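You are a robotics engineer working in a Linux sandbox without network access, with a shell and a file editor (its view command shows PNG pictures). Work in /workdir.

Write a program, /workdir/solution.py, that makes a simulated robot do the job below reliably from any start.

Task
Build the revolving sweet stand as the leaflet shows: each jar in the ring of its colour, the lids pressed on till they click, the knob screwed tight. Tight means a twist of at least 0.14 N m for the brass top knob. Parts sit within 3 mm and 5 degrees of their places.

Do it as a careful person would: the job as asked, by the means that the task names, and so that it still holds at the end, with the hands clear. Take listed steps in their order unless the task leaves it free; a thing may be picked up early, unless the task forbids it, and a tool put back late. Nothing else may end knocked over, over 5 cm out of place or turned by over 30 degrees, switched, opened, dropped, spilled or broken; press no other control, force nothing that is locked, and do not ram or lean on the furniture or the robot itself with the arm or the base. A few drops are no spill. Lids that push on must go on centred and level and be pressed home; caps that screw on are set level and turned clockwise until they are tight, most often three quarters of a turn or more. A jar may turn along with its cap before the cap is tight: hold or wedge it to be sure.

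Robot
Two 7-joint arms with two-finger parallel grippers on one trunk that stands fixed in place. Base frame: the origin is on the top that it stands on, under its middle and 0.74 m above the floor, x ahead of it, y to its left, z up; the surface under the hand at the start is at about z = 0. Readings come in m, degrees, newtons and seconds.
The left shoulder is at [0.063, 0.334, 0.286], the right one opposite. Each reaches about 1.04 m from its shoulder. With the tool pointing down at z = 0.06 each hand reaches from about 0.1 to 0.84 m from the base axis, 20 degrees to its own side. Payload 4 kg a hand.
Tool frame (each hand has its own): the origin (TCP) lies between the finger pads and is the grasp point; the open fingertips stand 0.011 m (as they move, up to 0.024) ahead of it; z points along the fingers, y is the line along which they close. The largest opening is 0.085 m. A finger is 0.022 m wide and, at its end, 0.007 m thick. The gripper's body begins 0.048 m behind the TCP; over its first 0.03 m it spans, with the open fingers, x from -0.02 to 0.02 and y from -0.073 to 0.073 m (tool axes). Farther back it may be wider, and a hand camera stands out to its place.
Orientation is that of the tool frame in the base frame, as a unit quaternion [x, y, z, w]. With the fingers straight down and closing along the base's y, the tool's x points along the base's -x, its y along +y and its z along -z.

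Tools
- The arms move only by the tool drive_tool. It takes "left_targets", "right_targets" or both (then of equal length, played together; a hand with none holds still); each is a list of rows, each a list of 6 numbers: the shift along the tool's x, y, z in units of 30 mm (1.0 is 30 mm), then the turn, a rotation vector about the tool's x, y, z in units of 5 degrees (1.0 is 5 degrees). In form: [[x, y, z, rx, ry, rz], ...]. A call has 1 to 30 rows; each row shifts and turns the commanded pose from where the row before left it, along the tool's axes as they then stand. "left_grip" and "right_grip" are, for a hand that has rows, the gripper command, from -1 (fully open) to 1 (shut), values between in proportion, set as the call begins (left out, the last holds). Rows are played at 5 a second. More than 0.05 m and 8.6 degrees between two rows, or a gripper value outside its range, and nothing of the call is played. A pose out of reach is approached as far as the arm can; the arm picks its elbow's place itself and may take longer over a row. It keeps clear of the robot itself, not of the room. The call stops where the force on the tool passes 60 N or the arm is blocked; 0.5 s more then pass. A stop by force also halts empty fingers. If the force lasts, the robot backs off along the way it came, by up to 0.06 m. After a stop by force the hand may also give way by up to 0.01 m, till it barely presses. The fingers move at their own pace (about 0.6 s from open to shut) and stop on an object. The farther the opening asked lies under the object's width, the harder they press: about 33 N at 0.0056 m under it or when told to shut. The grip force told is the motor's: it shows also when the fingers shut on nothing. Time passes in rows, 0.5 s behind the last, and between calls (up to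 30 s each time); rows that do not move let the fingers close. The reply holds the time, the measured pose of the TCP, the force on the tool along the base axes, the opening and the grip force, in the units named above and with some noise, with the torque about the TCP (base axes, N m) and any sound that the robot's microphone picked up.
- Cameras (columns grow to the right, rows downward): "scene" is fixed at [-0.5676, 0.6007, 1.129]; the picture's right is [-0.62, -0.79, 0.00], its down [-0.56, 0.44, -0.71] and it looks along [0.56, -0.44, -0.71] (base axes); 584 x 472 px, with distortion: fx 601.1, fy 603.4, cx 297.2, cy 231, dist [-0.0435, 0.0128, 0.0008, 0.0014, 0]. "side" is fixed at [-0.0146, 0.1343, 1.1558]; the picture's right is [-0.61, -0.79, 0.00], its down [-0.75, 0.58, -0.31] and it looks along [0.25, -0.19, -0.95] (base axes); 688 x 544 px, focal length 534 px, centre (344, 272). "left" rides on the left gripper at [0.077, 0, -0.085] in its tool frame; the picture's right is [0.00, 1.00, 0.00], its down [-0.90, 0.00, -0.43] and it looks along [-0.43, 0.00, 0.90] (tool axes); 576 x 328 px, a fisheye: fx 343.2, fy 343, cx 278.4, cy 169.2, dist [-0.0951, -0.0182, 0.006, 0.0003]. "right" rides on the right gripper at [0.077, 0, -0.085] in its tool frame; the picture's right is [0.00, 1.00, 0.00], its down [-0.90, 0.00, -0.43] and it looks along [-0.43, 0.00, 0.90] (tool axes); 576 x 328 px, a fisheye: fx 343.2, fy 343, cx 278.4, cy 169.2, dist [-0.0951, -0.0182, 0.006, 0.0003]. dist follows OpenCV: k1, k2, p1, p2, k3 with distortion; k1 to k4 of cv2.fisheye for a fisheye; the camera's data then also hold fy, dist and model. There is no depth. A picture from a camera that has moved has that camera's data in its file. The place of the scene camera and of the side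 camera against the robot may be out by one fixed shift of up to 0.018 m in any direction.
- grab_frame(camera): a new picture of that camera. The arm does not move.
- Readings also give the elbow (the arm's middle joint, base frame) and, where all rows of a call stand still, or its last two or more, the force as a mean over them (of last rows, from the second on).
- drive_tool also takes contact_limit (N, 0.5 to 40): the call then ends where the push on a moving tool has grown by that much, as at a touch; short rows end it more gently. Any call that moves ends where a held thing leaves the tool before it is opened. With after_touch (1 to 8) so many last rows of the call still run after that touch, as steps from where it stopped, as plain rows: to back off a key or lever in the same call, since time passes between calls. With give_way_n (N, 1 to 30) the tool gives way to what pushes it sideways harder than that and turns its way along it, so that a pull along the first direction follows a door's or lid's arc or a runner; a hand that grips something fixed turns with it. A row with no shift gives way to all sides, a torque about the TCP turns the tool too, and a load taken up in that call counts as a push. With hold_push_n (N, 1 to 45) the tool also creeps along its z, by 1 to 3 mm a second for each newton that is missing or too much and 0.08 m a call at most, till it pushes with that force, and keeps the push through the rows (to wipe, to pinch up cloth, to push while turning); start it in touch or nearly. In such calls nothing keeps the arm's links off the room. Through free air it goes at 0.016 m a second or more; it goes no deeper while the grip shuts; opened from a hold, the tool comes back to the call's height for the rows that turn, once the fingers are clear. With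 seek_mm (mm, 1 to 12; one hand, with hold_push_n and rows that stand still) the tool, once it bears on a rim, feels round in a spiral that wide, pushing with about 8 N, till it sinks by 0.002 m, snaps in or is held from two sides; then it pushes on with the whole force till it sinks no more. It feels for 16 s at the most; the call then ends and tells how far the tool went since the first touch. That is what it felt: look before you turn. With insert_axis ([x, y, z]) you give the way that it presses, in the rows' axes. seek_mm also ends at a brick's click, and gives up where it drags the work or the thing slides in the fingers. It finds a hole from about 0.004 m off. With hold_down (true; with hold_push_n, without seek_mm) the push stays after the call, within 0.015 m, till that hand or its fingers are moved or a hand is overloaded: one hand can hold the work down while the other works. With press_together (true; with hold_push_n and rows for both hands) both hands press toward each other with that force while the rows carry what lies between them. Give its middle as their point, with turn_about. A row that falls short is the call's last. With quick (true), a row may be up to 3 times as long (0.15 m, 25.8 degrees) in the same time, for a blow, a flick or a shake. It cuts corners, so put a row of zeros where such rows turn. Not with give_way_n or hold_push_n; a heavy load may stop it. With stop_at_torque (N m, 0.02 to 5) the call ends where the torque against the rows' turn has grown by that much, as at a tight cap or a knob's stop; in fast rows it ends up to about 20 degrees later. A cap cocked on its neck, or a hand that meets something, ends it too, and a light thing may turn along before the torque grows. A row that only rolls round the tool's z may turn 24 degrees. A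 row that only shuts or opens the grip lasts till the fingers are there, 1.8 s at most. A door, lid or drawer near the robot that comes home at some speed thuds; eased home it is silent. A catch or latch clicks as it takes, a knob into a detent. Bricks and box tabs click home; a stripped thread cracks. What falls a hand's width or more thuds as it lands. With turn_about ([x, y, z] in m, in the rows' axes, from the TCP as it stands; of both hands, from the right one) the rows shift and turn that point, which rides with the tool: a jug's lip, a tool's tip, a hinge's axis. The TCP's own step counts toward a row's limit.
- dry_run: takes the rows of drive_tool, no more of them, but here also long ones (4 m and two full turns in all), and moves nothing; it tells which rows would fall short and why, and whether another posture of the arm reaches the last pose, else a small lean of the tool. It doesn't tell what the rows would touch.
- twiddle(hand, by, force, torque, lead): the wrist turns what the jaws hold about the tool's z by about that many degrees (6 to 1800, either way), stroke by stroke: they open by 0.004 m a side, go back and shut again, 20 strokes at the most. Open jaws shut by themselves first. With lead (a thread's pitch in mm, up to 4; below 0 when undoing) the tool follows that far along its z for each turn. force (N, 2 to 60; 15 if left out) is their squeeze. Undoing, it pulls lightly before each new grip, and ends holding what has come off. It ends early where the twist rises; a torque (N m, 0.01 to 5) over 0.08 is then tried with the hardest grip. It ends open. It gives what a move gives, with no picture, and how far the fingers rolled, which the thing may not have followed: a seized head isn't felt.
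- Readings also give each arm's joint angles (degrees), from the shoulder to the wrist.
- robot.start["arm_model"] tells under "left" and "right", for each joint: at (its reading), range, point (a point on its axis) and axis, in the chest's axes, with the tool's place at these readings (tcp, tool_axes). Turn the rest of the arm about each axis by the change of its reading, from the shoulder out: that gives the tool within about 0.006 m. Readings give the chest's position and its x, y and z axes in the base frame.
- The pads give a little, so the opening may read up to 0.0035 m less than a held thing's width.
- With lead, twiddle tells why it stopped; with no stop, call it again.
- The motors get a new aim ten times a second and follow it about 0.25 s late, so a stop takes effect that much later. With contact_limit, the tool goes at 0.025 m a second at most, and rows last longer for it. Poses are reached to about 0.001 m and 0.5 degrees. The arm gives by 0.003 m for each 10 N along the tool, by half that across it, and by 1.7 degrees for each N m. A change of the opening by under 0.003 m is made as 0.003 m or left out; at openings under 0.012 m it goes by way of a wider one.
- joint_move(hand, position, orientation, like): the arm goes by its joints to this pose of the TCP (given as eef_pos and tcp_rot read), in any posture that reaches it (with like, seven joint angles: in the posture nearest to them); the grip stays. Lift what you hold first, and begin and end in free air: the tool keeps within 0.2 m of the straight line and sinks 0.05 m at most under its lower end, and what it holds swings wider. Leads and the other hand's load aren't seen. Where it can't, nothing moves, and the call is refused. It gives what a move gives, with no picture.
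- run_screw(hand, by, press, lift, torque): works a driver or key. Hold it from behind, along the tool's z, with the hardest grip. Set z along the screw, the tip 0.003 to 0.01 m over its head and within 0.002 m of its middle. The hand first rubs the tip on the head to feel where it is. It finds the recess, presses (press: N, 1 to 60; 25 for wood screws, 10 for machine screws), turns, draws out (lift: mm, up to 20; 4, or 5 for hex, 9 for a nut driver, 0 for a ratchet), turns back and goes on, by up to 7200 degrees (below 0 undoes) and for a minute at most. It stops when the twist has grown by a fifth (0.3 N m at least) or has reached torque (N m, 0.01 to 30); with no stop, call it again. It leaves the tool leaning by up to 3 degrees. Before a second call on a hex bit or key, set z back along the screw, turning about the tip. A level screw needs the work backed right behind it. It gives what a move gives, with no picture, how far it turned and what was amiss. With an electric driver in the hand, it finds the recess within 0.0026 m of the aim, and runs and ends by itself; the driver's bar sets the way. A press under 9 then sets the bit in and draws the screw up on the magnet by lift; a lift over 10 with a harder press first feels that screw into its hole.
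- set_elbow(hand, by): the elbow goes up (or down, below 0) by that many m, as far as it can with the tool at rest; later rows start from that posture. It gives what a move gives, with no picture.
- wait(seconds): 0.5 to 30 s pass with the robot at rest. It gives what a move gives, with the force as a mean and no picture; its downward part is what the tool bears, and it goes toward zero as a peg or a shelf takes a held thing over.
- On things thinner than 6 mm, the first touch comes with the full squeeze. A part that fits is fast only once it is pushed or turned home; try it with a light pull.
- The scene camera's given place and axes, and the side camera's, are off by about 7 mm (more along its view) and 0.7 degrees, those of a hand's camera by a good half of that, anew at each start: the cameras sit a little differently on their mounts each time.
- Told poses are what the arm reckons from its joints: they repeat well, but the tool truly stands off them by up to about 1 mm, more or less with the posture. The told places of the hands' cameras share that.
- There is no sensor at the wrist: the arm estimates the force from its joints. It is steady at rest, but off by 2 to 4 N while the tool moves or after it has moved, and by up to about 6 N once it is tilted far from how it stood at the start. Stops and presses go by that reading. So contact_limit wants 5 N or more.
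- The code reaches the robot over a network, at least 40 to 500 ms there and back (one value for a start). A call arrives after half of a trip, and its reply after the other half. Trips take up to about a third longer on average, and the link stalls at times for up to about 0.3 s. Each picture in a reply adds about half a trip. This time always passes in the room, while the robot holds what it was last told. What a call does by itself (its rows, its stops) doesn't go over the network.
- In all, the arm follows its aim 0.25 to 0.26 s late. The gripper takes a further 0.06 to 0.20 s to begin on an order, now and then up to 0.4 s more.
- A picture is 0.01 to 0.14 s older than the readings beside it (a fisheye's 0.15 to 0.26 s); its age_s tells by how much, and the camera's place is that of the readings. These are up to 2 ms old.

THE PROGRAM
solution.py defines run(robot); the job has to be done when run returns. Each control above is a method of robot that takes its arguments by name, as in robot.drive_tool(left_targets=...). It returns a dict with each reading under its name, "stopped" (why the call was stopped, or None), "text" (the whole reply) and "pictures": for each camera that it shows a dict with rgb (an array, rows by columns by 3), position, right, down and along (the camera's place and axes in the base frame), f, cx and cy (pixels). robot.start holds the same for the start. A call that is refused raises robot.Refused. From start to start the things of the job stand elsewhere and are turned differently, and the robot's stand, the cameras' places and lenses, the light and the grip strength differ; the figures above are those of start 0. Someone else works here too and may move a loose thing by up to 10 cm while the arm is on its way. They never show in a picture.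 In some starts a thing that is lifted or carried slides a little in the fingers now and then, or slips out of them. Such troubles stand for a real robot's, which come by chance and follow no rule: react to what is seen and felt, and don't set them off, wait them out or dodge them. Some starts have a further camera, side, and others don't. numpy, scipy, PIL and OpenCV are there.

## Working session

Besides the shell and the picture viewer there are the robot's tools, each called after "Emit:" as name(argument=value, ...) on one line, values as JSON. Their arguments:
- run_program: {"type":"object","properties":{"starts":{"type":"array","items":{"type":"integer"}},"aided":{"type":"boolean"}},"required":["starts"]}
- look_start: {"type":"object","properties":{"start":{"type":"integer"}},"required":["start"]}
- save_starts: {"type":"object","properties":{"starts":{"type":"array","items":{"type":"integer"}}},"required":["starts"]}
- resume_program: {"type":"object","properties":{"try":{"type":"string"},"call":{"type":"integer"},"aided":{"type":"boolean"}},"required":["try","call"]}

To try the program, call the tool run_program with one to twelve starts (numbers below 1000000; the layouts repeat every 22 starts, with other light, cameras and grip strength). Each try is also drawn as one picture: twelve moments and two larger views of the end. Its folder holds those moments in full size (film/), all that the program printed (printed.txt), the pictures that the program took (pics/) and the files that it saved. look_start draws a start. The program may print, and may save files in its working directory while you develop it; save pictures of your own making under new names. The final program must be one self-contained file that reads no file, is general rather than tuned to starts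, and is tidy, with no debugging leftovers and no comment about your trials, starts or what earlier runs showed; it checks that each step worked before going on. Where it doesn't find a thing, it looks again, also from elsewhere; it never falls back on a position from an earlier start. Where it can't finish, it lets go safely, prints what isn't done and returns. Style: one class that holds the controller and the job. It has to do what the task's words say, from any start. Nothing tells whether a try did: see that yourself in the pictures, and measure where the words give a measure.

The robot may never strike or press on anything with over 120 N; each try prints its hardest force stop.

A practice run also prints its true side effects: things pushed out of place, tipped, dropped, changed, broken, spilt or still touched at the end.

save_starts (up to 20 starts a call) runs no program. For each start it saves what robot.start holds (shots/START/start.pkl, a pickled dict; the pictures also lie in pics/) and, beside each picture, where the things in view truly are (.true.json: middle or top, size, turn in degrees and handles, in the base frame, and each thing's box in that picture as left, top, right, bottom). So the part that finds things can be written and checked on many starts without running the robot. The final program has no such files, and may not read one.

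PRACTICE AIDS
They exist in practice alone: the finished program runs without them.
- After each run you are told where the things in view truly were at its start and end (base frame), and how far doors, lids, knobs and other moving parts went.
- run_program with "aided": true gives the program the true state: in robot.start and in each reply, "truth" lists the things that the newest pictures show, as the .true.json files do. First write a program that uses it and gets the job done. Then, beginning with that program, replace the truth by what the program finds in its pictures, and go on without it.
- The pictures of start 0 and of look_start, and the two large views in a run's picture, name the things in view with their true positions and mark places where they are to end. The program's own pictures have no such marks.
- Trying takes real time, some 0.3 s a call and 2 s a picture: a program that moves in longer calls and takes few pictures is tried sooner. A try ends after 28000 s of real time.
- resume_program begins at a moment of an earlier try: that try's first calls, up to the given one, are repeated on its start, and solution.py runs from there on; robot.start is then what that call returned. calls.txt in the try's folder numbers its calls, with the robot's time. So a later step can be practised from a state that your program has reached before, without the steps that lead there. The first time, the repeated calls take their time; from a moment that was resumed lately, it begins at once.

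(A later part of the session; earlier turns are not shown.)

```bash
cd /workdir; cat src/a_head.py src/b_kin.py src/c_plan.py
```

```text
"""Builds the revolving sweet stand in the leaflet's order: washer, turntable, sign, knob, jars, lids.

Lengths are in metres and angles in radians, in the base frame unless a comment says otherwise.
"""
import itertools
from functools import partial
from types import SimpleNamespace as Record

import cv2
import numpy as np
from scipy import ndimage
from scipy.optimize import least_squares
from scipy.sparse.csgraph import dijkstra
from scipy.spatial import Delaunay
from scipy.spatial.transform import Rotation, Slerp

HANDS = ("left", "right")
COLOURS = ("red", "green", "yellow", "brown")  # the rings, anticlockwise from above
UP = np.array([0.0, 0.0, 1.0])
DEG = np.pi / 180

SPINDLE_TOP, RING_CIRCLE = 0.182, 0.064
BOARD_TOP, PEG_SEAT = 0.010, 0.018  # the washer comes on the short peg of a wooden board
SHORT_PEG, TALL_PEG = -0.076, 0.064  # along the board, from its middle
KNOB_PITCH, KNOB_TORQUE = 1.25, 0.26  # mm and N m

# body: upright cylinders (radius, from, to) over a part's underside. width: where it is gripped, at the height hold,
# with the pads reaching depth below that. seat: the underside's height where the hand puts it on the stand, give or
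# take slack; from there the washer drops and the knob is screwed down by sink. lifts: the heights to carry it at.
# tilts: leans of the tool in degrees; the washer and the turntable need one at which the spindle passes the hand.
TILTS = (0, 15, -15, 30, -30, 45, -45, -58)
PARTS = {
    "foot": Record(body=[(0.075, 0, 0.012), (0.05, 0, 0.024), (0.025, 0, 0.030), (0.005, 0, SPINDLE_TOP)],
                   seat=0.0, sink=0),
    "washer": Record(body=[(0.016, 0, 0.004)], width=0.031, hold=0.002, depth=0.0075,
                     seat=0.046, slack=0.006, sink=0.016, lifts=(0.205,), tilts=(40, -52)),
    "turntable": Record(body=[(0.098, 0, 0.016), (0.014, 0, 0.050)], width=0.028, hold=0.038, depth=0.018,
                        seat=0.034, slack=0.016, sink=0, lifts=(0.21,), tilts=(40, -52)),
    "sign": Record(body=[(0.011, 0, 0.056), (0.027, 0.056, 0.085)], width=0.053, hold=0.072, depth=0.016,
                   seat=0.084, slack=0.016, sink=0, lifts=(0.21,), tilts=TILTS),
    "knob": Record(body=[(0.014, 0, 0.022)], width=0.028, hold=0.010, depth=0.007,
                   seat=0.1775, slack=0.003, sink=0.0075, lifts=(0.205,), tilts=(0,)),
    "jar": Record(body=[(0.027, 0, 0.068), (0.023, 0, 0.082)], width=0.053, hold=0.055, depth=0.018,
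                  seat=0.039, slack=0.005, sink=0, lifts=(0.14, 0.215), tilts=TILTS),
    "lid": Record(body=[(0.026, 0, 0.011), (0.009, 0, 0.028)], width=0.017, hold=0.022, depth=0.007,
                  seat=0.114, slack=0.003, sink=0, lifts=(0.165, 0.215), tilts=(0, 15, -15)),
}
ASIDE_LIFTS = (0.11, 0.215)
SMALL = ("washer", "sign", "knob", "jar", "lid")  # what may stand on the board

# How a fallen part can come to rest: at these leans, in degrees from upright. It is then gripped across width, at hold
# along its axis. A picture has to fit such a lean better than the upright part by doubt.
TOPPLED = {"sign": Record(leans=(90, 180), width=0.053, hold=0.071, doubt=0.0),
           "knob": Record(leans=(90, 113, 145, 180), width=0.028, hold=0.009, doubt=-0.06),
           "jar": Record(leans=(90,), width=0.053, hold=0.035, doubt=0.03),
           "lid": Record(leans=(138,), width=0.052, hold=0.005, doubt=0.25)}
RIGHTING_TILTS = (-58, -50, -45, 32, 40, 45)  # from these the tool can swing through a quarter turn

# How things look: round bodies, each as its corners (radius, height), its distance and its angle from the middle.
RING_PROFILE = ((0.0308, 0.0045), (0.0308, 0.0158), (0.0277, 0.0152))
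PROFILES = {
    "foot": [(((0.075, 0.0003), (0.075, 0.0075)), 0, 0), (((0.005, 0.03), (0.005, 0.17)), 0, 0)],
    "washer": [(((0.0156, 0.0002), (0.0156, 0.0037), (0.0053, 0.004)), 0, 0)],
    "turntable": [(((0.098, 0), (0.098, 0.0045)), 0, 0), (((0.014, 0.005), (0.014, 0.05), (0.0055, 0.05)), 0, 0)]
    + [(RING_PROFILE, RING_CIRCLE, quarter * np.pi / 2) for quarter in range(4)],
    "sign": [(((0.0105, 0), (0.0105, 0.05), (0.0264, 0.057), (0.0264, 0.0835), (0.0052, 0.085)), 0, 0)],
    "knob": [(((0.014, 0.001), (0.014, 0.011), (0.0129, 0.015), (0.0112, 0.018), (0.007, 0.0212)), 0, 0),
             (((0.004, 0),), 0, 0)],
    "jar": [(((0.0243, 0.0015), (0.0265, 0.025), (0.0265, 0.0655), (0.0222, 0.0815)), 0, 0)],
    "lid": [(((0.026, 0), (0.026, 0.0098)), 0, 0), (((0.0088, 0.021), (0.0088, 0.0246), (0.006, 0.0278)), 0, 0),
            (((0.0228, 0),), 0, 0)],
    "board": [(((0.0045, BOARD_TOP), (0.0045, 0.045)), TALL_PEG, 0)],
    "leaflet": [],
}
JAR_NECK = ((0.026, 0.059), (0.026, 0.065), (0.0217, 0.0705), (0.0217, 0.082))  # shows which way a lying jar points
AROUND = ((1, 1), (1, -1), (-1, -1), (-1, 1), (1, 1))
CORNERS = {"board": [(0.105 * i, 0.033 * j, BOARD_TOP) for i, j in AROUND],
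           "leaflet": [(0.021 - 0.076 * i, 0.21 * j, 0.132 + 0.132 * i) for i, j in AROUND]}

# The trunk as upright cylinders (x, y, radius, from, to): its base, bracket, pole and head.
TRUNK = ([(0, 0, 0.053, 0, 0.09)] + [(x, 0, 0.04, 0.09, 0.135) for x in (-0.075, -0.02, 0.04)]
         + [(-0.266 * (z - 0.07), 0, 0.034, z, z + 0.1) for z in np.arange(0.12, 0.7, 0.1)]
         + [(-0.15, 0, 0.11, 0.75, 0.92)])
PARKED = np.array([0, -10, 0, 65, 0, 100, 0]) * DEG
SURVEY = np.array([[10, 0, 0, 70, 0, 105, 90], [10, 15, 0, 55, 0, 80, 0], [25, 0, 0, 65, 0, 105, 0],
                   [10, 0, 0, 70, 0, 105, -90]]) * DEG
TABLE = (-0.12, 1.05, -0.72, 0.72)  # bounds of the search: x from, x to, y from, y to
FULL_OPENING = 0.085
TOP, HOVER = 4, 20  # the steps of a carry at which the lift ends and the lowering begins
ALL_ROUND = np.arange(24) * 15 * DEG


# ---------------------------------------------------------------- arms and clearances

def unit(vectors):
    return vectors / np.maximum(np.linalg.norm(vectors, axis=-1, keepdims=True), 1e-12)


def wrap(angle):
    return (angle + np.pi) % (2 * np.pi) - np.pi


def altered(record, **changes):
    return Record(**{**vars(record), **changes})


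def level(angle):
    """Level unit vectors that point at these angles."""
    return np.stack([np.cos(angle), np.sin(angle), np.zeros(np.shape(angle))], -1)


def tool_axes(heading, tilt):
    """Axes of a tool that points down, swung by tilt toward heading. With tilt > 0 the camera is underneath."""
    heading, tilt = np.broadcast_arrays(heading, tilt)
    ahead, cos, sin = level(heading), np.cos(tilt)[..., None], np.sin(tilt)[..., None]
    return np.stack([-cos * ahead - sin * UP, np.cross(UP, ahead), sin * ahead - cos * UP], -1)


def make_arm(model, chest):
    arm = Record(at=np.array(model["at"]) * DEG, range=np.array(model["range"]) * DEG,
                 point=np.array(model["point"]) + chest, axis=unit(np.array(model["axis"])),
                 tcp=np.array(model["tcp"]) + chest, tool=Rotation.from_matrix(np.array(model["tool_axes"]).T))
    arm.cross = [np.cross(np.eye(3), axis) for axis in arm.axis]
    points, axes, tcp, _ = forward(arm, np.zeros(7))
    arm.shoulder = np.append(points[0, :2], points[1, 2])
    arm.lengths = np.diff([points[1, 2], points[3, 2], points[5, 2], tcp[2]])
    arm.signs = np.sign(axes.sum(1))
    return arm


def forward(arm, joints):
    """Points and axes of the joints, the TCP and the tool's axes at these joint angles."""
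    turn, shift, points, axes = np.zeros(joints.shape[:-1] + (3, 3)) + np.eye(3), 0, [], []
    for i, cross in enumerate(arm.cross):
        points.append(turn @ arm.point[i] + shift)
        axes.append(turn @ arm.axis[i])
        angle = (joints[..., i] - arm.at[i])[..., None, None]
        turn = turn @ (np.eye(3) + np.sin(angle) * cross + (1 - np.cos(angle)) * (cross @ cross))
        shift = points[-1] - turn @ arm.point[i]
    return np.stack(points, -2), np.stack(axes, -2), turn @ arm.tcp + shift, turn @ arm.tool.as_matrix()


def postures(arm, tcp, axes, swivel, flip):
    """Joint angles for tool poses, with the elbow swung out by swivel and the wrist bent by flip (+1 or -1)."""
    def zyz(m, side):
        return [np.arctan2(side * m[..., 1, 2], side * m[..., 0, 2]), side * np.arccos(np.clip(m[..., 2, 2], -1, 1)),
                np.arctan2(side * m[..., 2, 1], -side * m[..., 2, 0])]

    upper, fore, hand = arm.lengths
    wrist = tcp - hand * axes[..., 2] - arm.shoulder
    span = np.clip(np.linalg.norm(wrist, axis=-1), upper - fore + 1e-3, upper + fore - 1e-4)
    along = unit(wrist)
    above = unit(UP - along[..., 2:] * along)
    out = np.cos(swivel)[..., None] * above + np.sin(swivel)[..., None] * np.cross(along, above)
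    lift = np.arccos((upper ** 2 + span ** 2 - fore ** 2) / (2 * upper * span))[..., None]
    first = np.cos(lift) * along + np.sin(lift) * out
    second = unit(span[..., None] * along - upper * first)
    hinge = unit(np.cross(first, second))
    frames = [np.stack([np.cross(hinge, link), hinge, link], -1) for link in (first, second)]
    side = np.where((first * along)[..., :2].sum(-1) < 0, -1, 1)
    angles = (zyz(frames[0], side) + [np.arccos((first * second).sum(-1))]
              + zyz(np.swapaxes(frames[1], -1, -2) @ (axes * [-1, -1, 1]), flip))
    return np.stack(angles, -1) * arm.signs


def follow(arm, joints, tcps, axes):
    """Joint angles along tool paths (path, step, ...), moved by least joint motion as the robot does it.

    Also gives each path's worst miss of a pose.
    """
    route, miss = [], 0
    for step in range(tcps.shape[1]):
        for _ in range(3):
            points, spins, tcp, tool = forward(arm, joints)
            error = np.concatenate([tcps[:, step] - tcp, np.cross(tool, axes[:, step], axis=1).sum(2) / 2], 1)
            rates = np.concatenate([np.cross(spins, tcp[:, None] - points), spins], 2)
            gram = np.swapaxes(rates, 1, 2) @ rates + 2e-4 * np.eye(6)
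            joints = joints + np.clip(rates @ np.linalg.solve(gram, error[..., None]), -0.4, 0.4)[..., 0]
        route.append(joints)
        miss = np.maximum(miss, np.linalg.norm(error[:, :3], axis=1))
    return np.stack(route, 1), miss


def joint_room(arm, joints):
    """Least angle to a joint's end. The elbow's folded end counts less, since reach near the base depends on it."""
    room = np.minimum(joints - arm.range[:, 0], (arm.range[:, 1] - joints) * [1, 1, 1, 2, 1, 1, 1])
    return room.min(-1)


def fingertip(opening):
    """How far the fingertips stand ahead of the TCP."""
    return np.sqrt(0.0575 ** 2 - (opening / 2 - 0.0057) ** 2) - 0.033


def grip_point(part, tilt):
    """The point of the tool, in its own axes, that holds the part when the tool leans by tilt."""
    sin = np.abs(np.sin(tilt))
    aside = np.clip(0.011 - part.depth / (2 * sin + 1e-9), 0, 0.011)
    back = (part.depth - (0.011 - aside) * sin) / np.cos(tilt)
    return np.stack([np.sign(tilt) * aside, 0 * aside, fingertip(part.width) - back], -1)


def hand_balls(opening):
    """Balls (x, y, z, radius) that cover a hand, in the tool's axes. The first eight are the pads."""
    half, tip, shut = opening / 2, fingertip(opening), FULL_OPENING - opening
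    root, knuckle = np.array([half + 0.014, tip - 0.05]), np.array([0.058 - 0.1 * shut, 0.28 * shut - 0.087])
    sides = list(itertools.product((-1, 1), (-1, 1)))
    balls = [(0.005 * i, j * (half + 0.006), tip - back, 0.007) for back in (0.006, 0.024) for i, j in sides]
    balls += [(0.007 * i, j * y, z, 0.014) for y, z in (root, (root + knuckle) / 2, knuckle) for i, j in sides]
    balls += [(0, y, z, 0.02) for y, z in ((-0.012, -0.069), (0.012, -0.069), (-0.025, -0.092), (0.025, -0.092))]
    balls += [(0, 0, -z, 0.041) for z in (0.13, 0.165, 0.205, 0.245)] + [(0, 0, -z, 0.052) for z in (0.28, 0.31)]
    balls += [(-0.045, y, z, 0.014) for y in (-0.008, 0.008) for z in (-0.094, -0.113)]
    balls += [(0.081, 0, -0.101, 0.021)] + [(0.06, y, -0.156, 0.021) for y in (-0.03, 0, 0.03)]
    return np.array(balls)


def carried_balls(part):
    """Balls that cover a part, about its grip point."""
    balls = []
    for radius, low, high in part.body:
        if radius > 0.09:
            balls += [(*(level(a) * (radius - 0.012) + UP * (low + high) / 2), 0.016) for a in np.arange(16) * np.pi / 8]
        else:
            rise = min(radius * 0.6, (high - low) / 2)
            balls += [(0, 0, z, radius * 1.1) for z in (low + rise, high - rise)]
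    return np.array(balls) - [0, 0, part.hold, 0]


def placed(balls, tcp, axes):
    return tcp[..., None, :] + balls[:, :3] @ np.swapaxes(axes, -1, -2)


def link_balls(points):
    """Centres of balls along the upper arm and the forearm."""
    shares = np.array([0.25, 0.5, 0.75, 1.0])[:, None]
    shoulder, elbow, wrist = (points[..., i, None, :] for i in (1, 3, 5))
    return np.concatenate([shoulder + shares * (elbow - shoulder), elbow + 0.8 * shares * (wrist - elbow)], -2)


def gaps(centres, radii, room, far=0.13):
    """Free distance from each ball to the cylinders and the flat-faced solids of a room, up to far."""
    x, y, z = np.ascontiguousarray(np.moveaxis(centres, -1, 0), np.float32)
    gap = np.full(x.shape, far, np.float32)
    least, most = (f([x, y, z], axis=tuple(range(1, x.ndim + 1)), initial=i) for f, i in ((np.min, 9), (np.max, -9)))
    cx, cy, radius, low, high = room.cylinders.T
    apart = np.maximum(np.column_stack([cx - radius, cy - radius, low]) - most,
                       least - np.column_stack([cx + radius, cy + radius, high]))
    for cx, cy, radius, low, high in room.cylinders[apart.max(1) < far].tolist():
        aside, over = np.sqrt((x - cx) ** 2 + (y - cy) ** 2) - radius, np.maximum(low - z, z - high)
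        outside = np.sqrt(np.maximum(aside, 0) ** 2 + np.maximum(over, 0) ** 2)
        gap = np.minimum(gap, outside + np.minimum(np.maximum(aside, over), 0))
    for faces in room.solids:
        gap = np.minimum(gap, np.max([a * x + b * y + c * z + d for a, b, c, d in faces.tolist()], axis=0))
    return gap - radii


def hand_gap(balls, tcp, axes, room):
    """Least free distance round a hand. The pads may come down to the table, the rest may not."""
    centres = placed(balls, tcp, axes)
    return np.minimum(gaps(centres, balls[:, 3], room).min(-1), (centres[..., 2] - balls[:, 3])[..., 8:].min(-1))


def arm_gap(arm, joints, room):
    """Least free distance round an arm's links, and between its hand and its own upper arm."""
    points, _, tcp, axes = forward(arm, joints)
    links, hand = link_balls(points), hand_balls(FULL_OPENING)[8:]
    own = np.linalg.norm(placed(hand, tcp, axes)[..., None, :] - links[..., None, :3, :], axis=-1).min(-1) - hand[:, 3]
    links = links[..., 1:, :]
    return np.minimum(np.minimum(gaps(links, 0.05, room), links[..., 2] - 0.05).min(-1), own.min(-1) - 0.055)


def faces_of(thing):
    """The faces (normal, offset) of the board, or of the wedge that the leaflet and its prop fill."""
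    front, side = level(thing.yaw), level(thing.yaw + np.pi / 2)
    if thing.kind == "board":
        normals = np.array([front, side, -front, -side, UP])
< truncated lines 277-291 >
... own axes. A toppled thing's place is the one under its grip point."""
    axes = Rotation.from_euler("yz", [thing.lean, thing.yaw]).as_matrix()
    if thing.lean:
        return thing.at + rest_height(thing.kind, thing.lean) * UP - TOPPLED[thing.kind].hold * axes[:, 2], axes
    return thing.at, axes


def radius_of(thing):
    """How far a thing reaches out from its place."""
    if thing.lean:
        return max(np.hypot(radius, end - TOPPLED[thing.kind].hold) for radius, *ends in PARTS[thing.kind].body for end in ends)
    return max(radius for radius, _, _ in PARTS[thing.kind].body)


def part_of(thing):
    """A thing's measures as it lies, with the pads kept off what it lies on."""
    part = PARTS[thing.kind]
    if thing.lean:
        hold = rest_height(thing.kind, thing.lean)
        return altered(part, width=TOPPLED[thing.kind].width, hold=hold, depth=min(hold - 0.003, 0.015),
                       body=[(radius_of(thing) / 1.1, hold, hold)])
    return altered(part, depth=0.0012) if thing.kind == "washer" and thing.at[2] != PEG_SEAT else part


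def cylinders_of(thing):
    """A thing as upright cylinders (x, y, radius, from, to); of the board, its pegs."""
    if thing.kind == "board":
        return [(*(thing.at + aside * level(thing.yaw))[:2], 0.006, 0, top)
                for aside, top in ((TALL_PEG, 0.046), (SHORT_PEG, PEG_SEAT))]
    body = PARTS[thing.kind].body if thing.kind in PARTS else []
    if thing.lean:
        origin, axes = frame_of(thing)
        return [(x, y, radius, 0, z + radius * np.sin(thing.lean)) for radius, low, high in body
                for x, y, z in origin + np.outer(np.linspace(low + 0.005, high - 0.005, 3), axes[:, 2])]
    return [(*thing.at[:2], radius, thing.at[2] + low, thing.at[2] + high) for radius, low, high in body]


def swing(shoulder, start, end, steps):
    """Points from start to end that curve round the shoulder where the straight way would pass close to it."""
    shares = np.linspace(0, 1, steps + 1)[1:, None]
    points = start[..., None, :] + shares * (end - start)[..., None, :]
    ends = [np.linalg.norm((p - shoulder)[..., :2], axis=-1) for p in (start, end)]
    flat = (points - shoulder) * [1, 1, 0]
    short = np.minimum(np.minimum(*ends), 0.33)[..., None] - np.linalg.norm(flat, axis=-1)
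    return points + unit(flat) * np.maximum(short, 0)[..., None]


def arm_cylinders(arm, joints, with_hand=True):
    """An arm and its base as upright cylinders."""
    points, _, tcp, axes = forward(arm, joints)
    centres = np.vstack([link_balls(points), tcp - np.outer([0.03, 0.1, 0.17, 0.24, 0.31] * with_hand, axes[:, 2])])
    return [(x, y, 0.065, z - 0.06, z + 0.06) for x, y, z in centres] + [(*points[0, :2], 0.05, 0, 0.34)]


# ---------------------------------------------------------------- planning a pick and a carry

def worry(value, least, ample):
    """Cost of a margin: nothing when it is ample, rising as it shrinks, endless under the least."""
    return np.where(value < least, np.inf, 3 * np.maximum(1 - value / ample, 0) ** 2)


def posture_cost(arm, joints):
    """Cost of standing near a joint's end, with a straight wrist or with a stretched elbow."""
    return (worry(joint_room(arm, joints), 4 * DEG, 28 * DEG) + 0.3 * worry(np.abs(joints[..., 5]), 0, 25 * DEG)
            + 0.5 * worry(joints[..., 3], 14 * DEG, 40 * DEG))


def best_postures(arm, tcp, axes, room, keep=1):
    """The best few postures for each tool pose, and their costs."""
    swivel, flip = (v.ravel() for v in np.meshgrid(np.array([0, 15, -15, 32, -32, 55, -55]) * DEG, (1, -1)))
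    joints = postures(arm, tcp[:, None], axes[:, None], swivel, flip)
    cost = posture_cost(arm, joints) + 0.6 * np.abs(swivel)
    fine = np.isfinite(cost)
    cost[fine] += worry(arm_gap(arm, joints[fine], room), 0.008, 0.04)
    order = np.argsort(cost, axis=1)[:, :keep]
    return np.take_along_axis(joints, order[..., None], 1), np.take_along_axis(cost, order, 1)


def line(start, end, steps):
    return start[..., None, :] + np.linspace(0, 1, steps + 1)[1:, None] * (end - start)[..., None, :]


def at_height(points, height):
    return points + UP * np.asarray(height - points[..., 2])[..., None]


def approach(tcp, axes):
    """Where a hand waits over a grasp, and where it takes its close look."""
    look = tcp - 0.05 * axes[..., 2] + 0.012 * UP
    return at_height(look, np.maximum(look[..., 2], 0.23)), look


def grasp_offset(part, heading, tilt):
    """From a part's underside to the TCP of the hand that holds it."""
    return part.hold * UP - (tool_axes(heading, tilt) @ grip_point(part, tilt)[..., None])[..., 0]


def jaw_opening(part, picking):
    return min(part.width + (0.022 if picking else 0.012), FULL_OPENING)


def grasp_gap(part, tcp, axes, room, picking):
    """Least free distance round an open hand on its way to or from a part."""
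    path = tcp[..., None, :] + np.array([0.004, 0.025, 0.05, 0.075, 0.1, 0.13])[:, None] * UP
    if picking:
        above, look = approach(tcp, axes)
        path = np.concatenate([path, line(tcp, look, 3), line(look, above, 4)], -2)
    return hand_gap(hand_balls(jaw_opening(part, picking)), path, axes[..., None, :, :], room).min(-1)


def ends(arm, part, spots, tilts, headings, room, picking):
    """All ways to have the hand at a part that stands at one of the spots, with their costs."""
    spot, tilt, heading = (v.ravel() for v in np.meshgrid(np.arange(len(spots)), tilts, headings))
    tcp, axes, keep = spots[spot] + grasp_offset(part, heading, tilt), tool_axes(heading, tilt), 1 + picking
    cost = worry(grasp_gap(part, tcp, axes, room, picking), 0.003, 0.022) + 0.5 * np.abs(tilt)
    if picking:
        cost += 0.2 * worry(postures(arm, approach(tcp, axes)[0], axes, 0 * tilt, 1)[:, 3], 14 * DEG, 40 * DEG)
    index = np.flatnonzero(np.isfinite(cost))
    joints, strain = best_postures(arm, tcp[index], axes[index], room, keep)
    index, cost = np.repeat(index, keep), (cost[index, None] + strain).ravel()
    fine = np.isfinite(cost)
    index = index[fine]
    return Record(spot=spot[index], tilt=tilt[index], heading=heading[index], tcp=tcp[index], cost=cost[fine],
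                  joints=joints.reshape(-1, 7)[fine])


def alike(starts, plan):
    """Which of the starts are much the same as a plan's."""
    return ((np.linalg.norm(starts.tcp - plan.start, axis=1) < 0.03) & (np.abs(starts.tilt - plan.tilt) < 20 * DEG)
            & (np.abs(wrap(starts.heading - plan.heading)) < 40 * DEG))


def carry_path(arm, start, end, height, heading, turn, tilt, pitch):
    """TCPs and axes of carries: up to the height, over while turning and pitching, and down. See TOP and HOVER."""
    top, hover = at_height(start, np.maximum(height, start[..., 2])), at_height(end, height)
    tcps = np.concatenate([line(start, top, 5), swing(arm.shoulder, top, hover, 16), line(hover, end, 4)], -2)
    shares = np.concatenate([np.zeros(5), np.linspace(0, 1, 17)[1:], np.ones(4)])
    return tcps, tool_axes(heading[..., None] + turn[..., None] * shares, tilt[..., None] + pitch[..., None] * shares)


def route_cost(arm, joints, tcps, axes):
    """Cost of the arm's postures along tool paths that begin at these joint angles, and the postures."""
    route, miss = follow(arm, joints, tcps, axes)
    jump = np.abs(np.diff(route, axis=1)).max((1, 2))
    cost = (worry(joint_room(arm, route).min(1), 4 * DEG, 25 * DEG) + worry(50 * DEG - jump, 0, 30 * DEG)
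            + posture_cost(arm, route[:, -1]))
    return np.where(miss > 0.002, np.inf, cost), route


def way_round(angle):
    """The number of the direction in ALL_ROUND that is nearest to an angle."""
    return np.round(angle / ALL_ROUND[1]).astype(int) % len(ALL_ROUND)


def plan_carries(arm, part, starts, finishes, lifts, room, most=12):
    """Carries from one of the starts to one of the finishes, whose tilt differs from the start's by its pitch.

    The finishes also tell what it costs to go on from each spot, for each way round that the part may lie there.
    """
    first, last = np.nonzero(np.abs((starts.tilt + starts.pitch)[:, None] - finishes.tilt) < 1e-3)
    pair, lift, round_about = (v.ravel() for v in np.meshgrid(np.arange(len(first)), lifts, (False, True)))
    first, last = first[pair], last[pair]
    bearings = [np.arctan2(*(p - arm.shoulder)[:, 1::-1].T) for p in (starts.tcp[first], finishes.tcp[last])]
    sweep = wrap(bearings[1] - bearings[0])
    twist = wrap(finishes.heading[last] - starts.heading[first] - sweep)
    twist -= round_about * np.sign(twist) * 2 * np.pi
    cost = starts.cost[first] + finishes.cost[last] + 0.2 * np.abs(twist) + 4 * (lift - min(lifts))
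    cost += finishes.onward[finishes.spot[last], way_round(starts.yaw + twist + sweep)]
    chance = np.random.default_rng(0).exponential(size=len(cost))
    index = np.argsort(np.log(chance) + 2.5 * cost)[:25 * most]  # the cheap ones, with some variety
    if not len(index):
        return []
    first, last, turn = first[index], last[index], (twist + sweep)[index]
    start, end, tilt, heading = starts.tcp[first], finishes.tcp[last], starts.tilt[first], starts.heading[first]
    height = np.maximum(lift[index] + grasp_offset(part, heading, tilt)[:, 2], end[:, 2] + 0.01)
    tcps, axes = carry_path(arm, start, end, height, heading, turn, tilt, starts.pitch[first])
    strain, route = route_cost(arm, starts.joints[first], tcps, axes)
    cost, plans, load = cost[index] + strain, [], carried_balls(part)
    for i in np.argsort(cost):
        if not np.isfinite(cost[i]) or len(plans) >= most:
            break
        centres = (tcps[i] + axes[i] @ grip_point(part, tilt[i]))[TOP:HOVER + 1, None] + load[:, :3]
        gap = min(hand_gap(hand_balls(part.width), tcps[i, 2:22], axes[i, 2:22], room).min(),
                  gaps(centres, load[:, 3], room).min() + 0.008, arm_gap(arm, route[i], room).min() - 0.004)
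        if gap > 0.004:
            plans.append(Record(cost=cost[i] + worry(gap, 0, 0.02), source=starts.spot[first[i]], start=start[i],
                                joints=starts.joints[first[i]], tilt=tilt[i], pitch=starts.pitch[first[i]],
                                heading=heading[i], turn=turn[i], tcps=tcps[i], axes=axes[i],
                                spot=finishes.spot[last[i]], finishes=finishes, lifts=lifts))
    return plans


def steady(arm, joints, tcps):
    """The postures along a path on which the tool keeps the axes that it has at these joint angles."""
    axes = np.broadcast_to(forward(arm, joints)[3], (1, len(tcps), 3, 3))
    return follow(arm, joints[None], tcps[None], axes)[0][0]


def posture_gap(arm, joints, room):
    """Least free distance round a whole arm with an open, empty hand."""
    _, _, tcp, axes = forward(arm, joints)
    return np.minimum(np.minimum(hand_gap(hand_balls(FULL_OPENING), tcp, axes, room), tcp[..., 2] - 0.06),
                      arm_gap(arm, joints, room) + 0.015)


def stations(arm, joints):
    """Postures over a posture: drawn in toward the parked one, or with the tool lifted straight up."""
    tcp = forward(arm, joints)[2]
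    drawn_in = joints + np.array([0, 0.3, 0.6, 1])[:, None] * (PARKED - joints) * [0, 1, 1, 1, 1, 1, 0]
    return np.vstack([drawn_in, steady(arm, joints, line(tcp, tcp + 0.24 * UP, 6))[1::2]])


def waypoints(arm, start, goal, room, random):
    """Two postures, and free ones round and between them at which a joint move can end: with the tool pointing down."""
    stops = np.vstack([stations(arm, start), stations(arm, goal)])
    first, second = random.choice(stops, (2, 800))
    spread = random.normal(size=(800, 7)) * random.uniform(0, 30 * DEG, (800, 1))
    stops = np.vstack([stops, first + random.uniform(0, 0.5, (800, 1)) * (second - first) + spread])
    sound = ((forward(arm, stops)[3][:, 2, 2] < -0.25) & (joint_room(arm, stops) > 6 * DEG)
             & (np.abs(stops[:, 5]) > 15 * DEG) & (posture_gap(arm, stops, room) > 0.03))
    return np.vstack([start, goal, stops[sound][:120]])


def leg_times(arm, stops):
    """Seconds for a joint move between any two stops; endless where the tool would stray or sink too far for one."""
    first, second = np.triu_indices(len(stops), 1)
    tcps = forward(arm, np.linspace(stops[first], stops[second], 7))[2]
    strays = np.linalg.norm(np.cross(tcps - tcps[0], unit(tcps[-1] - tcps[0])), axis=2).max(0)
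    sinks = tcps[[0, -1], :, 2].min(0) - tcps[..., 2].min(0)
    times = np.full((len(stops), len(stops)), np.inf)
    times[first, second] = np.where((strays > 0.175) | (sinks > 0.037), np.inf,
                                    1.5 + np.abs(stops[first] - stops[second]).max(1) / (20 * DEG))
    return np.minimum(times, times.T)


def leg_risk(arm, leg, ends, room):
    """Extra cost of a joint move that comes close to something; it may, near the two ends of the whole way."""
    route = np.linspace(*leg, 2 + int(np.abs(leg[1] - leg[0]).max() / (4 * DEG)))
    gap = posture_gap(arm, np.vstack([ends, route]), room)
    wanted = np.minimum((gap[:2] - 0.003 + 0.06 * np.abs(route[:, None] - ends).max(2)).min(1), 0.045)
    return 1000 * max((wanted - gap[2:]).max(), 0) if (gap[2:] > np.minimum(wanted, 0.01)).all() else np.inf


def plan_transit(arm, start, goal, room, random):
    """The stops after start of a safe and quick way by joint moves to a posture; none if there is no way."""
    stops = waypoints(arm, start, goal, room, random)
    costs = leg_times(arm, stops)
    checked, best = np.zeros(costs.shape, bool), (np.inf, [])
    for _ in range(400):
        totals, before = dijkstra(costs, indices=0, return_predecessors=True)
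        if not np.isfinite(totals[1]):
            break
        way = [1]
        while way[0]:
            way.insert(0, before[way[0]])
        legs = [(i, j) for i, j in zip(way, way[1:]) if not checked[i, j]]
        for i, j in legs:
            costs[i, j] = costs[j, i] = costs[i, j] + leg_risk(arm, stops[[i, j]], stops[:2], room)
            checked[i, j] = checked[j, i] = True
        best = min(best, (costs[way[:-1], way[1:]].sum(), way[1:]))
        if not legs:
            break
    return stops[best[1]]


def viewpoints(arm, mount, point, distance, room):
    """Postures in which a hand's camera has a clear view down on a point, with their costs and the camera's places."""
    tilt, heading = (v.ravel() for v in np.meshgrid(np.array([-50, -30, -10, 10, 25]) * DEG, np.arange(12) * 30 * DEG))
    axes = tool_axes(heading, tilt)
    eyes = point - distance * axes @ mount[1][:, 2]
    joints, cost = (v[:, 0] for v in best_postures(arm, eyes - axes @ mount[0], axes, room))
    posts = room.cylinders[room.cylinders[:, 4] > 0.25]
    blocked = [hidden(eye, point + 0.05 * level(np.arange(4) * np.pi / 2), posts).mean() for eye in eyes]
    cost = cost + worry(posture_gap(arm, joints, room), 0.025, 0.06) + 2 * np.abs(tilt + 0.2) + 8 * np.array(blocked)
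    return [view for view in zip(cost, joints, eyes) if np.isfinite(view[0])]
```

```bash
cd /workdir; cat src/m_class.py
```

```text
# ---------------------------------------------------------------- the controller and the job

class SweetStand:
    """Finds the parts with the hand cameras and builds the stand, one part at a time."""

    def __init__(self, robot):
        self.robot, self.state = robot, dict(robot.start)
        chest = np.array(robot.start["chest position"])
        self.arms = {hand: make_arm(robot.start["arm_model"][hand], chest) for hand in HANDS}
        self.aims = {hand: self.pose(hand) for hand in HANDS}
        self.told = {hand: told_mount(robot.start["pictures"][hand], *self.pose(hand)) for hand in HANDS}
        self.mounts, self.whites = dict(self.told), {}
        self.things, self.walls, self.stand_views, self.seen_at, self.tried = [], [], [], [], []
        self.random, self.clicked, self.carrying = np.random.default_rng(0), False, None

    # ------------------------------------------------------------ what is known

    def every(self, kind, fitted=None):
        return [thing for thing in self.things if thing.kind == kind and fitted in (None, thing.fitted)]

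    def the(self, kind):
        return next(iter(self.every(kind)), None)

    def besides(self, *things):
        return [other for other in self.things if all(other is not thing for thing in things)]

    def loose(self):
        return [thing for thing in self.things if thing.kind in PARTS and not thing.fitted]

    def room(self, things, hand=None, parked=True):
        """The trunk, the wall and these things; for a hand, also the other arm and the robot's own safety margin."""
        cylinders = TRUNK + [(*arm.shoulder[:2], 0.062 if hand else 0.05, 0, 0.33) for arm in self.arms.values()]
        cylinders += [cylinder for thing in things for cylinder in cylinders_of(thing)]
        if hand:
            other = HANDS[hand == "left"]
            cylinders += arm_cylinders(self.arms[other], PARKED if parked else self.joints(other))
        return Record(cylinders=np.array(cylinders),
                      solids=self.walls + [faces_of(thing) for thing in things if thing.kind in CORNERS])

    def off_board(self, point):
        """How far a point lies outside the board's nearest side, and the angle at which that side faces."""
        if not (board := self.the("board")):
            return np.inf, 0.0
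        distances = faces_of(board)[:4] @ np.append(point, 1)
        return distances.max(), board.yaw + distances.argmax() * np.pi / 2

    def askew(self, thing):
        """Whether a thing may be leaning on the board's edge."""
        return thing.kind in ("knob", "lid") and thing.at[2] > 0 and self.off_board(thing.at)[0] > -0.003

    def goal(self, thing, colour=None):
        """Where a thing's underside belongs on the stand: on the spindle, or in the ring of this colour."""
        goal = at_height(self.the("foot").at, PARTS[thing.kind].seat)
        if colour:
            goal += RING_CIRCLE * level(self.the("turntable").yaw + COLOURS.index(colour) * np.pi / 2)
        return goal

    # ------------------------------------------------------------ moving

    def call(self, control, **arguments):
        reply = getattr(self.robot, control)(**arguments)
        self.state.update(reply)
        self.clicked |= any(sound in str(reply.get("heard")) for sound in ("snap", "click"))
        return reply

    def pose(self, hand):
        return np.array(self.state[hand + "_eef_pos"]), Rotation.from_quat(self.state[hand + "_tcp_rot"]).as_matrix()

    def joints(self, hand):
        return np.array(self.state[hand + "_joint angles"]) * DEG

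    def play(self, hand, rows, **options):
        """Plays rows and keeps track of the commanded pose, which the readings follow only within a millimetre."""
        tcp, tool = self.aims[hand]
        for row in rows:
            tcp, tool = tcp + tool @ row[:3] * 0.03, tool @ Rotation.from_rotvec(row[3:] * 5 * DEG).as_matrix()
        stopped = self.call("drive_tool", **{hand + "_targets": rows.tolist()}, **options)["stopped"]
        here, axes = self.pose(hand)
        share = 1 if stopped or "hold_push_n" in options or np.linalg.norm(here - tcp) > 0.003 else 0.35
        lag = Rotation.from_matrix(tool.T @ axes).as_rotvec()
        self.aims[hand] = tcp + share * (here - tcp), tool @ Rotation.from_rotvec(share * lag).as_matrix()
        return stopped

    def drive(self, hand, tcps, axes=None, speed=0.22, **options):
        """Moves the tool through poses, starting and ending gently. Gives the reason if the move was stopped."""
        tcp, tool = self.aims[hand]
        tcps = np.vstack([tcp, tcps])
        axes = np.broadcast_to(tool if axes is None else axes, (len(tcps) - 1, 3, 3))
        turns = Rotation.from_matrix(np.concatenate([tool[None], axes]))
        needs = np.maximum(np.linalg.norm(np.diff(tcps, axis=0), axis=1) / (0.2 * speed),
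                           (turns[:-1].inv() * turns[1:]).magnitude() / (8 * DEG))
        marks = np.append(0, np.cumsum(needs + 1e-6))
        pace = np.ones(int(marks[-1]) + 1 + (marks[-1] > 1))
        if len(pace) > 2:
            pace[[0, -1]] = 0.5
        times = np.minimum(np.append(0, np.cumsum(pace)) / pace.sum() * marks[-1], marks[-1])
        points = np.column_stack([np.interp(times, marks, column) for column in tcps.T])
        turns = Slerp(marks, turns)(times)
        rows = np.hstack([turns[:-1].inv().apply(np.diff(points, axis=0)) / 0.03,
                          (turns[:-1].inv() * turns[1:]).as_rotvec() / (5 * DEG)])
        for first in range(0, len(rows), 30):
            if stopped := self.play(hand, rows[first:first + 30], **options):
                return stopped
        return None

    def rise(self, hand, height):
        if self.aims[hand][0][2] < height - 0.002:
            self.drive(hand, at_height(self.aims[hand][0], height), speed=0.15)

    def grip(self, hand, opening):
        self.play(hand, np.zeros((1, 6)), **{hand + "_grip": float(np.clip(1 - 2 * opening / FULL_OPENING, -1, 1))})

    def push_down(self, hand, force, **options):
        down = self.aims[hand][1].T @ -UP
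        return self.play(hand, np.zeros((4, 6)), hold_push_n=force, insert_axis=down.tolist(), **options)

    def transit(self, hand, goal):
        """Takes an empty hand through free air to a posture. Tells whether it got there."""
        arm, room = self.arms[hand], self.room(self.things, hand, parked=False)
        for _ in range(6):
            try:
                for joints in plan_transit(arm, self.joints(hand), goal, room, self.random):
                    _, _, tcp, axes = forward(arm, joints)
                    self.call("joint_move", hand=hand, position=tcp.tolist(), like=(joints / DEG).tolist(),
                              orientation=Rotation.from_matrix(axes).as_quat().tolist())
                    self.aims[hand] = self.pose(hand)
                    if np.abs(self.joints(hand) - joints).max() > 15 * DEG:
                        break
            except self.robot.Refused:
                continue
            if all(np.abs(now - wanted).max() < 0.03 for now, wanted in zip(self.pose(hand), forward(arm, goal)[2:])):
                return True
        return False

    def park(self, hand):
        if np.abs(self.joints(hand) - PARKED).max() > 15 * DEG and not self.transit(hand, PARKED):
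            raise RuntimeError(f"the {hand} arm finds no way back")

    def reach(self, hand, posture):
        self.park(HANDS[hand == "left"])
        return self.transit(hand, posture)

    # ------------------------------------------------------------ looking

    def look(self, hand):
        picture = self.call("grab_frame", camera=hand)["pictures"][hand]
        machine = TRUNK + [cylinder for side in HANDS
                           for cylinder in arm_cylinders(self.arms[side], self.joints(side), side != hand)]
        view = make_view(hand, picture, *self.pose(hand), self.state[hand + "_opening"], machine)
        aim(view, self.mounts[hand])
        if hand not in self.whites:
            self.whites[hand] = table_colour(view)
        develop(view, self.whites[hand])
        self.hide_leaflet([view])
        return view

    def hide_leaflet(self, views):
        """Blanks out the leaflet, whose drawings look like the parts."""
        for view, leaflet in itertools.product(views, self.every("leaflet")):
            corners = leaflet.at + Rotation.from_rotvec(leaflet.yaw * UP).apply(CORNERS["leaflet"])
            grid = np.linspace(np.linspace(corners[0], corners[1], 6), np.linspace(corners[3], corners[2], 6), 5)
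            for row, column in itertools.product(range(4), range(5)):
                paint(view, grid[row:row + 2, column:column + 2].reshape(-1, 3))

    def look_at(self, point, distance, earlier=()):
        """A view down on a point, from another side than the earlier views; none if no hand gets there."""
        choices = []
        for hand, arm in self.arms.items():
            for cost, joints, eye in viewpoints(arm, self.mounts[hand], point, distance, self.room(self.things, hand)):
                cost += 0.8 * np.abs(joints - self.joints(hand)).max()
                choices.append((cost + 4 * sum(np.linalg.norm(eye - view.eye) < 0.15 for view in earlier), hand, joints))
        for _, hand, joints in sorted(choices, key=lambda choice: choice[0])[:4]:
            if self.reach(hand, joints):
                return [self.look(hand)]
        return []

    def candidates(self, views, thing, bounds, height, lean=0.0):
        """The places within bounds where the views show a thing: on the table, on the board's top or on its peg."""
        others, board = self.besides(thing), self.the("board")
        if height and board:
            limits = around(board.at, 0.125)
            bounds = [pick(pair) for pick, pair in zip((max, min, max, min), zip(bounds, limits))]
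        if bounds[0] >= bounds[1] or bounds[2] >= bounds[3]:
            return []
        room = self.room(self.besides(thing, board) if height == PEG_SEAT else others)
        found = search(views, altered(thing, at=height * UP, lean=lean), others, room, bounds)
        if height == PEG_SEAT and board:
            pegs = board.at + np.outer([-SHORT_PEG, SHORT_PEG], level(board.yaw))
            return [place for place in found if np.linalg.norm((pegs - place.at)[:, :2], axis=1).min() < 0.02]
        return [place for place in found
                if height != BOARD_TOP or self.off_board(place.at)[0] < 0.004 + radius_of(place) * (not lean)]

    def locate(self, views, thing, bounds, least=0.9, fallen=False):
        """Puts a thing where the views best show it within bounds. Tells whether they show it well enough."""
        board, known = self.the("board"), any(thing is other for other in self.things)
        heights = (0.0, BOARD_TOP) if board and thing.kind in SMALL else (0.0,)
        leans = (0, *TOPPLED[thing.kind].leans) if fallen and thing.kind in TOPPLED else (0,)
        found = self.candidates(views, thing, bounds, PEG_SEAT) if thing.kind == "washer" else []
        if max(map(merit, found), default=0) < least and (thing.kind != "washer" or self.the("knob")):  # they look alike
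            found += [place for height, lean in itertools.product(heights, leans)
                      for place in self.candidates(views, thing, bounds, height, lean * DEG)]
        best = max(found, key=likelihood, default=None)
        if not best or merit(best) < least:
            thing.at = best.at if best and not known else thing.at
            return False
        if thing is board and np.cos(best.yaw - thing.yaw) < 0:
            best.yaw += np.pi
        thing.at, thing.yaw, thing.lean = best.at, best.yaw, best.lean
        if self.askew(thing):
            thing.at[2] -= 0.002
        if thing.at[2] == PEG_SEAT and board and (thing.at - board.at) @ level(board.yaw) > 0:
            board.yaw += np.pi
        if not known:
            self.things.append(thing)
        return True

    def hunt(self, thing, fallen=False):
        """Looks for a thing: round its last or likeliest place from two sides, then over the whole table.

        One that may have fallen is then looked at closely from two sides, to see how it lies.
        """
        lookouts = np.array(list(itertools.product(np.arange(0.04, 1, 0.21), np.arange(-0.56, 0.6, 0.28), [0.01])))
        lookouts = lookouts[gaps(lookouts, 0, self.room(self.every("leaflet"))) > 0.01]
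        lookouts = lookouts[np.argsort(np.linalg.norm(lookouts - thing.at, axis=1))]
        views = []
        for point in [at_height(thing.at, 0.01)] * 2 + list(lookouts):
            views = views[-3:] + self.look_at(point, 0.4, views)
            if not (views and self.locate(views, thing, around(point, 0.25), fallen=fallen)):
                continue
            if not fallen:
                return
            self.notice_moves(views[-1], thing)
            close = self.look_at(at_height(thing.at, 0.02), 0.27)
            close += self.look_at(at_height(thing.at, 0.02), 0.27, close)
            if self.locate(close if len(close) > 1 else close + views, thing, around(thing.at, 0.08), fallen=True):
                return
        raise RuntimeError(f"cannot find the {name_of(thing)}")

    def notice_moves(self, view, target):
        """Follows the things in a view that no longer are where they were."""
        for thing in self.every("board") + self.loose():
            if thing is not target and np.linalg.norm(view.eye - thing.at) < 0.45:
                seen = settle([view], thing, cores(self.besides(thing)), 0.006)
                if seen.share > 0.4 and seen.fit < 0.25:
                    self.locate([view], thing, around(thing.at, 0.12), least=1.25, fallen=thing.kind in ("jar", "sign"))

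    def survey(self):
        """Looks over the table from high postures, sets the cameras right and finds everything on it."""
        body = np.vstack([link_balls(forward(self.arms[hand], self.joints(hand))[0]) for hand in HANDS]
                         + [placed(hand_balls(FULL_OPENING), *self.pose(hand)) for hand in HANDS])
        self.walls = [np.append(-way, max(least, (body @ way).max() + 0.08))[None]  # until the real wall is known
                      for way, least in zip(level(np.array([0, 90, -90]) * DEG), (0.68, 0.44, 0.44))]
        for hand in HANDS:
            self.rise(hand, 0.34)
        self.walls.append(np.append(UP, -0.27)[None])
        views, careful = [], self.walls
        for swing_in in (0, 15, 30):
            self.walls = careful
            for hand in sorted(HANDS, key=lambda hand: abs(self.pose(hand)[0][1])):
                for posture in [*SURVEY[::1 if self.joints(hand)[6] > 0 else -1] + np.eye(7)[0] * swing_in * DEG, PARKED]:
                    if self.transit(hand, posture):
                        views.append(self.look(hand))
            self.walls, self.things = [], []
            if views and all(self.locate(views, unseen(kind), TABLE, 0.7) for kind in ("foot", "turntable")):
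                for reach in (0.013, 0.003):
                    calibrate(views, self.mounts, self.told, self.things, reach)
                if self.locate(views, unseen("leaflet"), TABLE):
                    break
        else:
            self.walls = careful
            raise RuntimeError("cannot find the foot, the turntable and the leaflet")
        leaflet = self.the("leaflet")
        facing = level(np.round(leaflet.yaw / (np.pi / 2)) * np.pi / 2)
        self.walls = [np.append(facing, 0.11 - leaflet.at @ facing)[None]]
        self.hide_leaflet(views)
        board = unseen("board")
        if not self.locate(views, board, TABLE, 1.35):
            self.hunt(board)
        wanted = [unseen("sign"), *(unseen("jar", colour) for colour in COLOURS), altered(board, kind="washer"),
                  *map(unseen, ("knob", "lid", "lid", "lid", "lid"))]
        missing = [thing for thing in wanted if not self.locate(views, thing, TABLE)]
        calibrate(views, self.mounts, self.told, self.every("foot") + self.every("turntable") + self.every("lid"), 0.003)
        for thing in missing:
            self.hunt(thing)

    def measure_stand(self, views, held=None):
        """Finds where the stand is and how it is turned, from new views and the last since it was touched.

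        Tells whether the new views show it.
        """
        if not views:
            return False
        views, covers = blank(views, cylinders_of(held) if held else [], 0.008), cores(self.besides(held))
        foot, parts = self.the("foot"), [thing for thing in self.things if thing.fitted]
        base = next(iter(self.every("turntable", True)), foot)
        riders, turn = [part for part in parts if part.colour], 16 * DEG * (base is not foot)
        together = self.stand_views[-2:] + views
        seen = settle(together, base, covers, 0.004, turn, riders)
        fresh = settle(views, seen, covers, 0.003)
        if fresh.share < 0.15 or fresh.fit < 0.25:
            others = self.besides(held, *parts)
            found = [place for place in search(views, base, others, self.room(others), around(base.at, 0.12))
                     if merit(place) > 1.05 and place.share > 0.35]
            if not found:
                return False
            seen, together = max(found, key=merit), views
        self.stand_views = together
        if seen.share < 0.35 or seen.fit < 0.3:
            return False
        base.yaw, foot.at = seen.yaw, at_height(seen.at, 0.0)
        for part in parts:
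            part.at = self.goal(part, part.colour) - PARTS[part.kind].sink * UP
        return True

    def inspect_stand(self, part=None):
        """Takes a fresh look at the stand, from further sides if need be. Tells whether it shows, with this part on."""
        self.stand_views, tried = [], []
        for _ in range(4):
            views = self.look_at(at_height(self.the("foot").at, 0.06), 0.33, tried)
            tried += views
            if self.measure_stand(views):
                seen = part and settle(self.stand_views, part, cores(self.besides(part)), 0.002)
                if not part or (seen.share > 0.3 and seen.fit > 0.3):
                    return True
        return False
```

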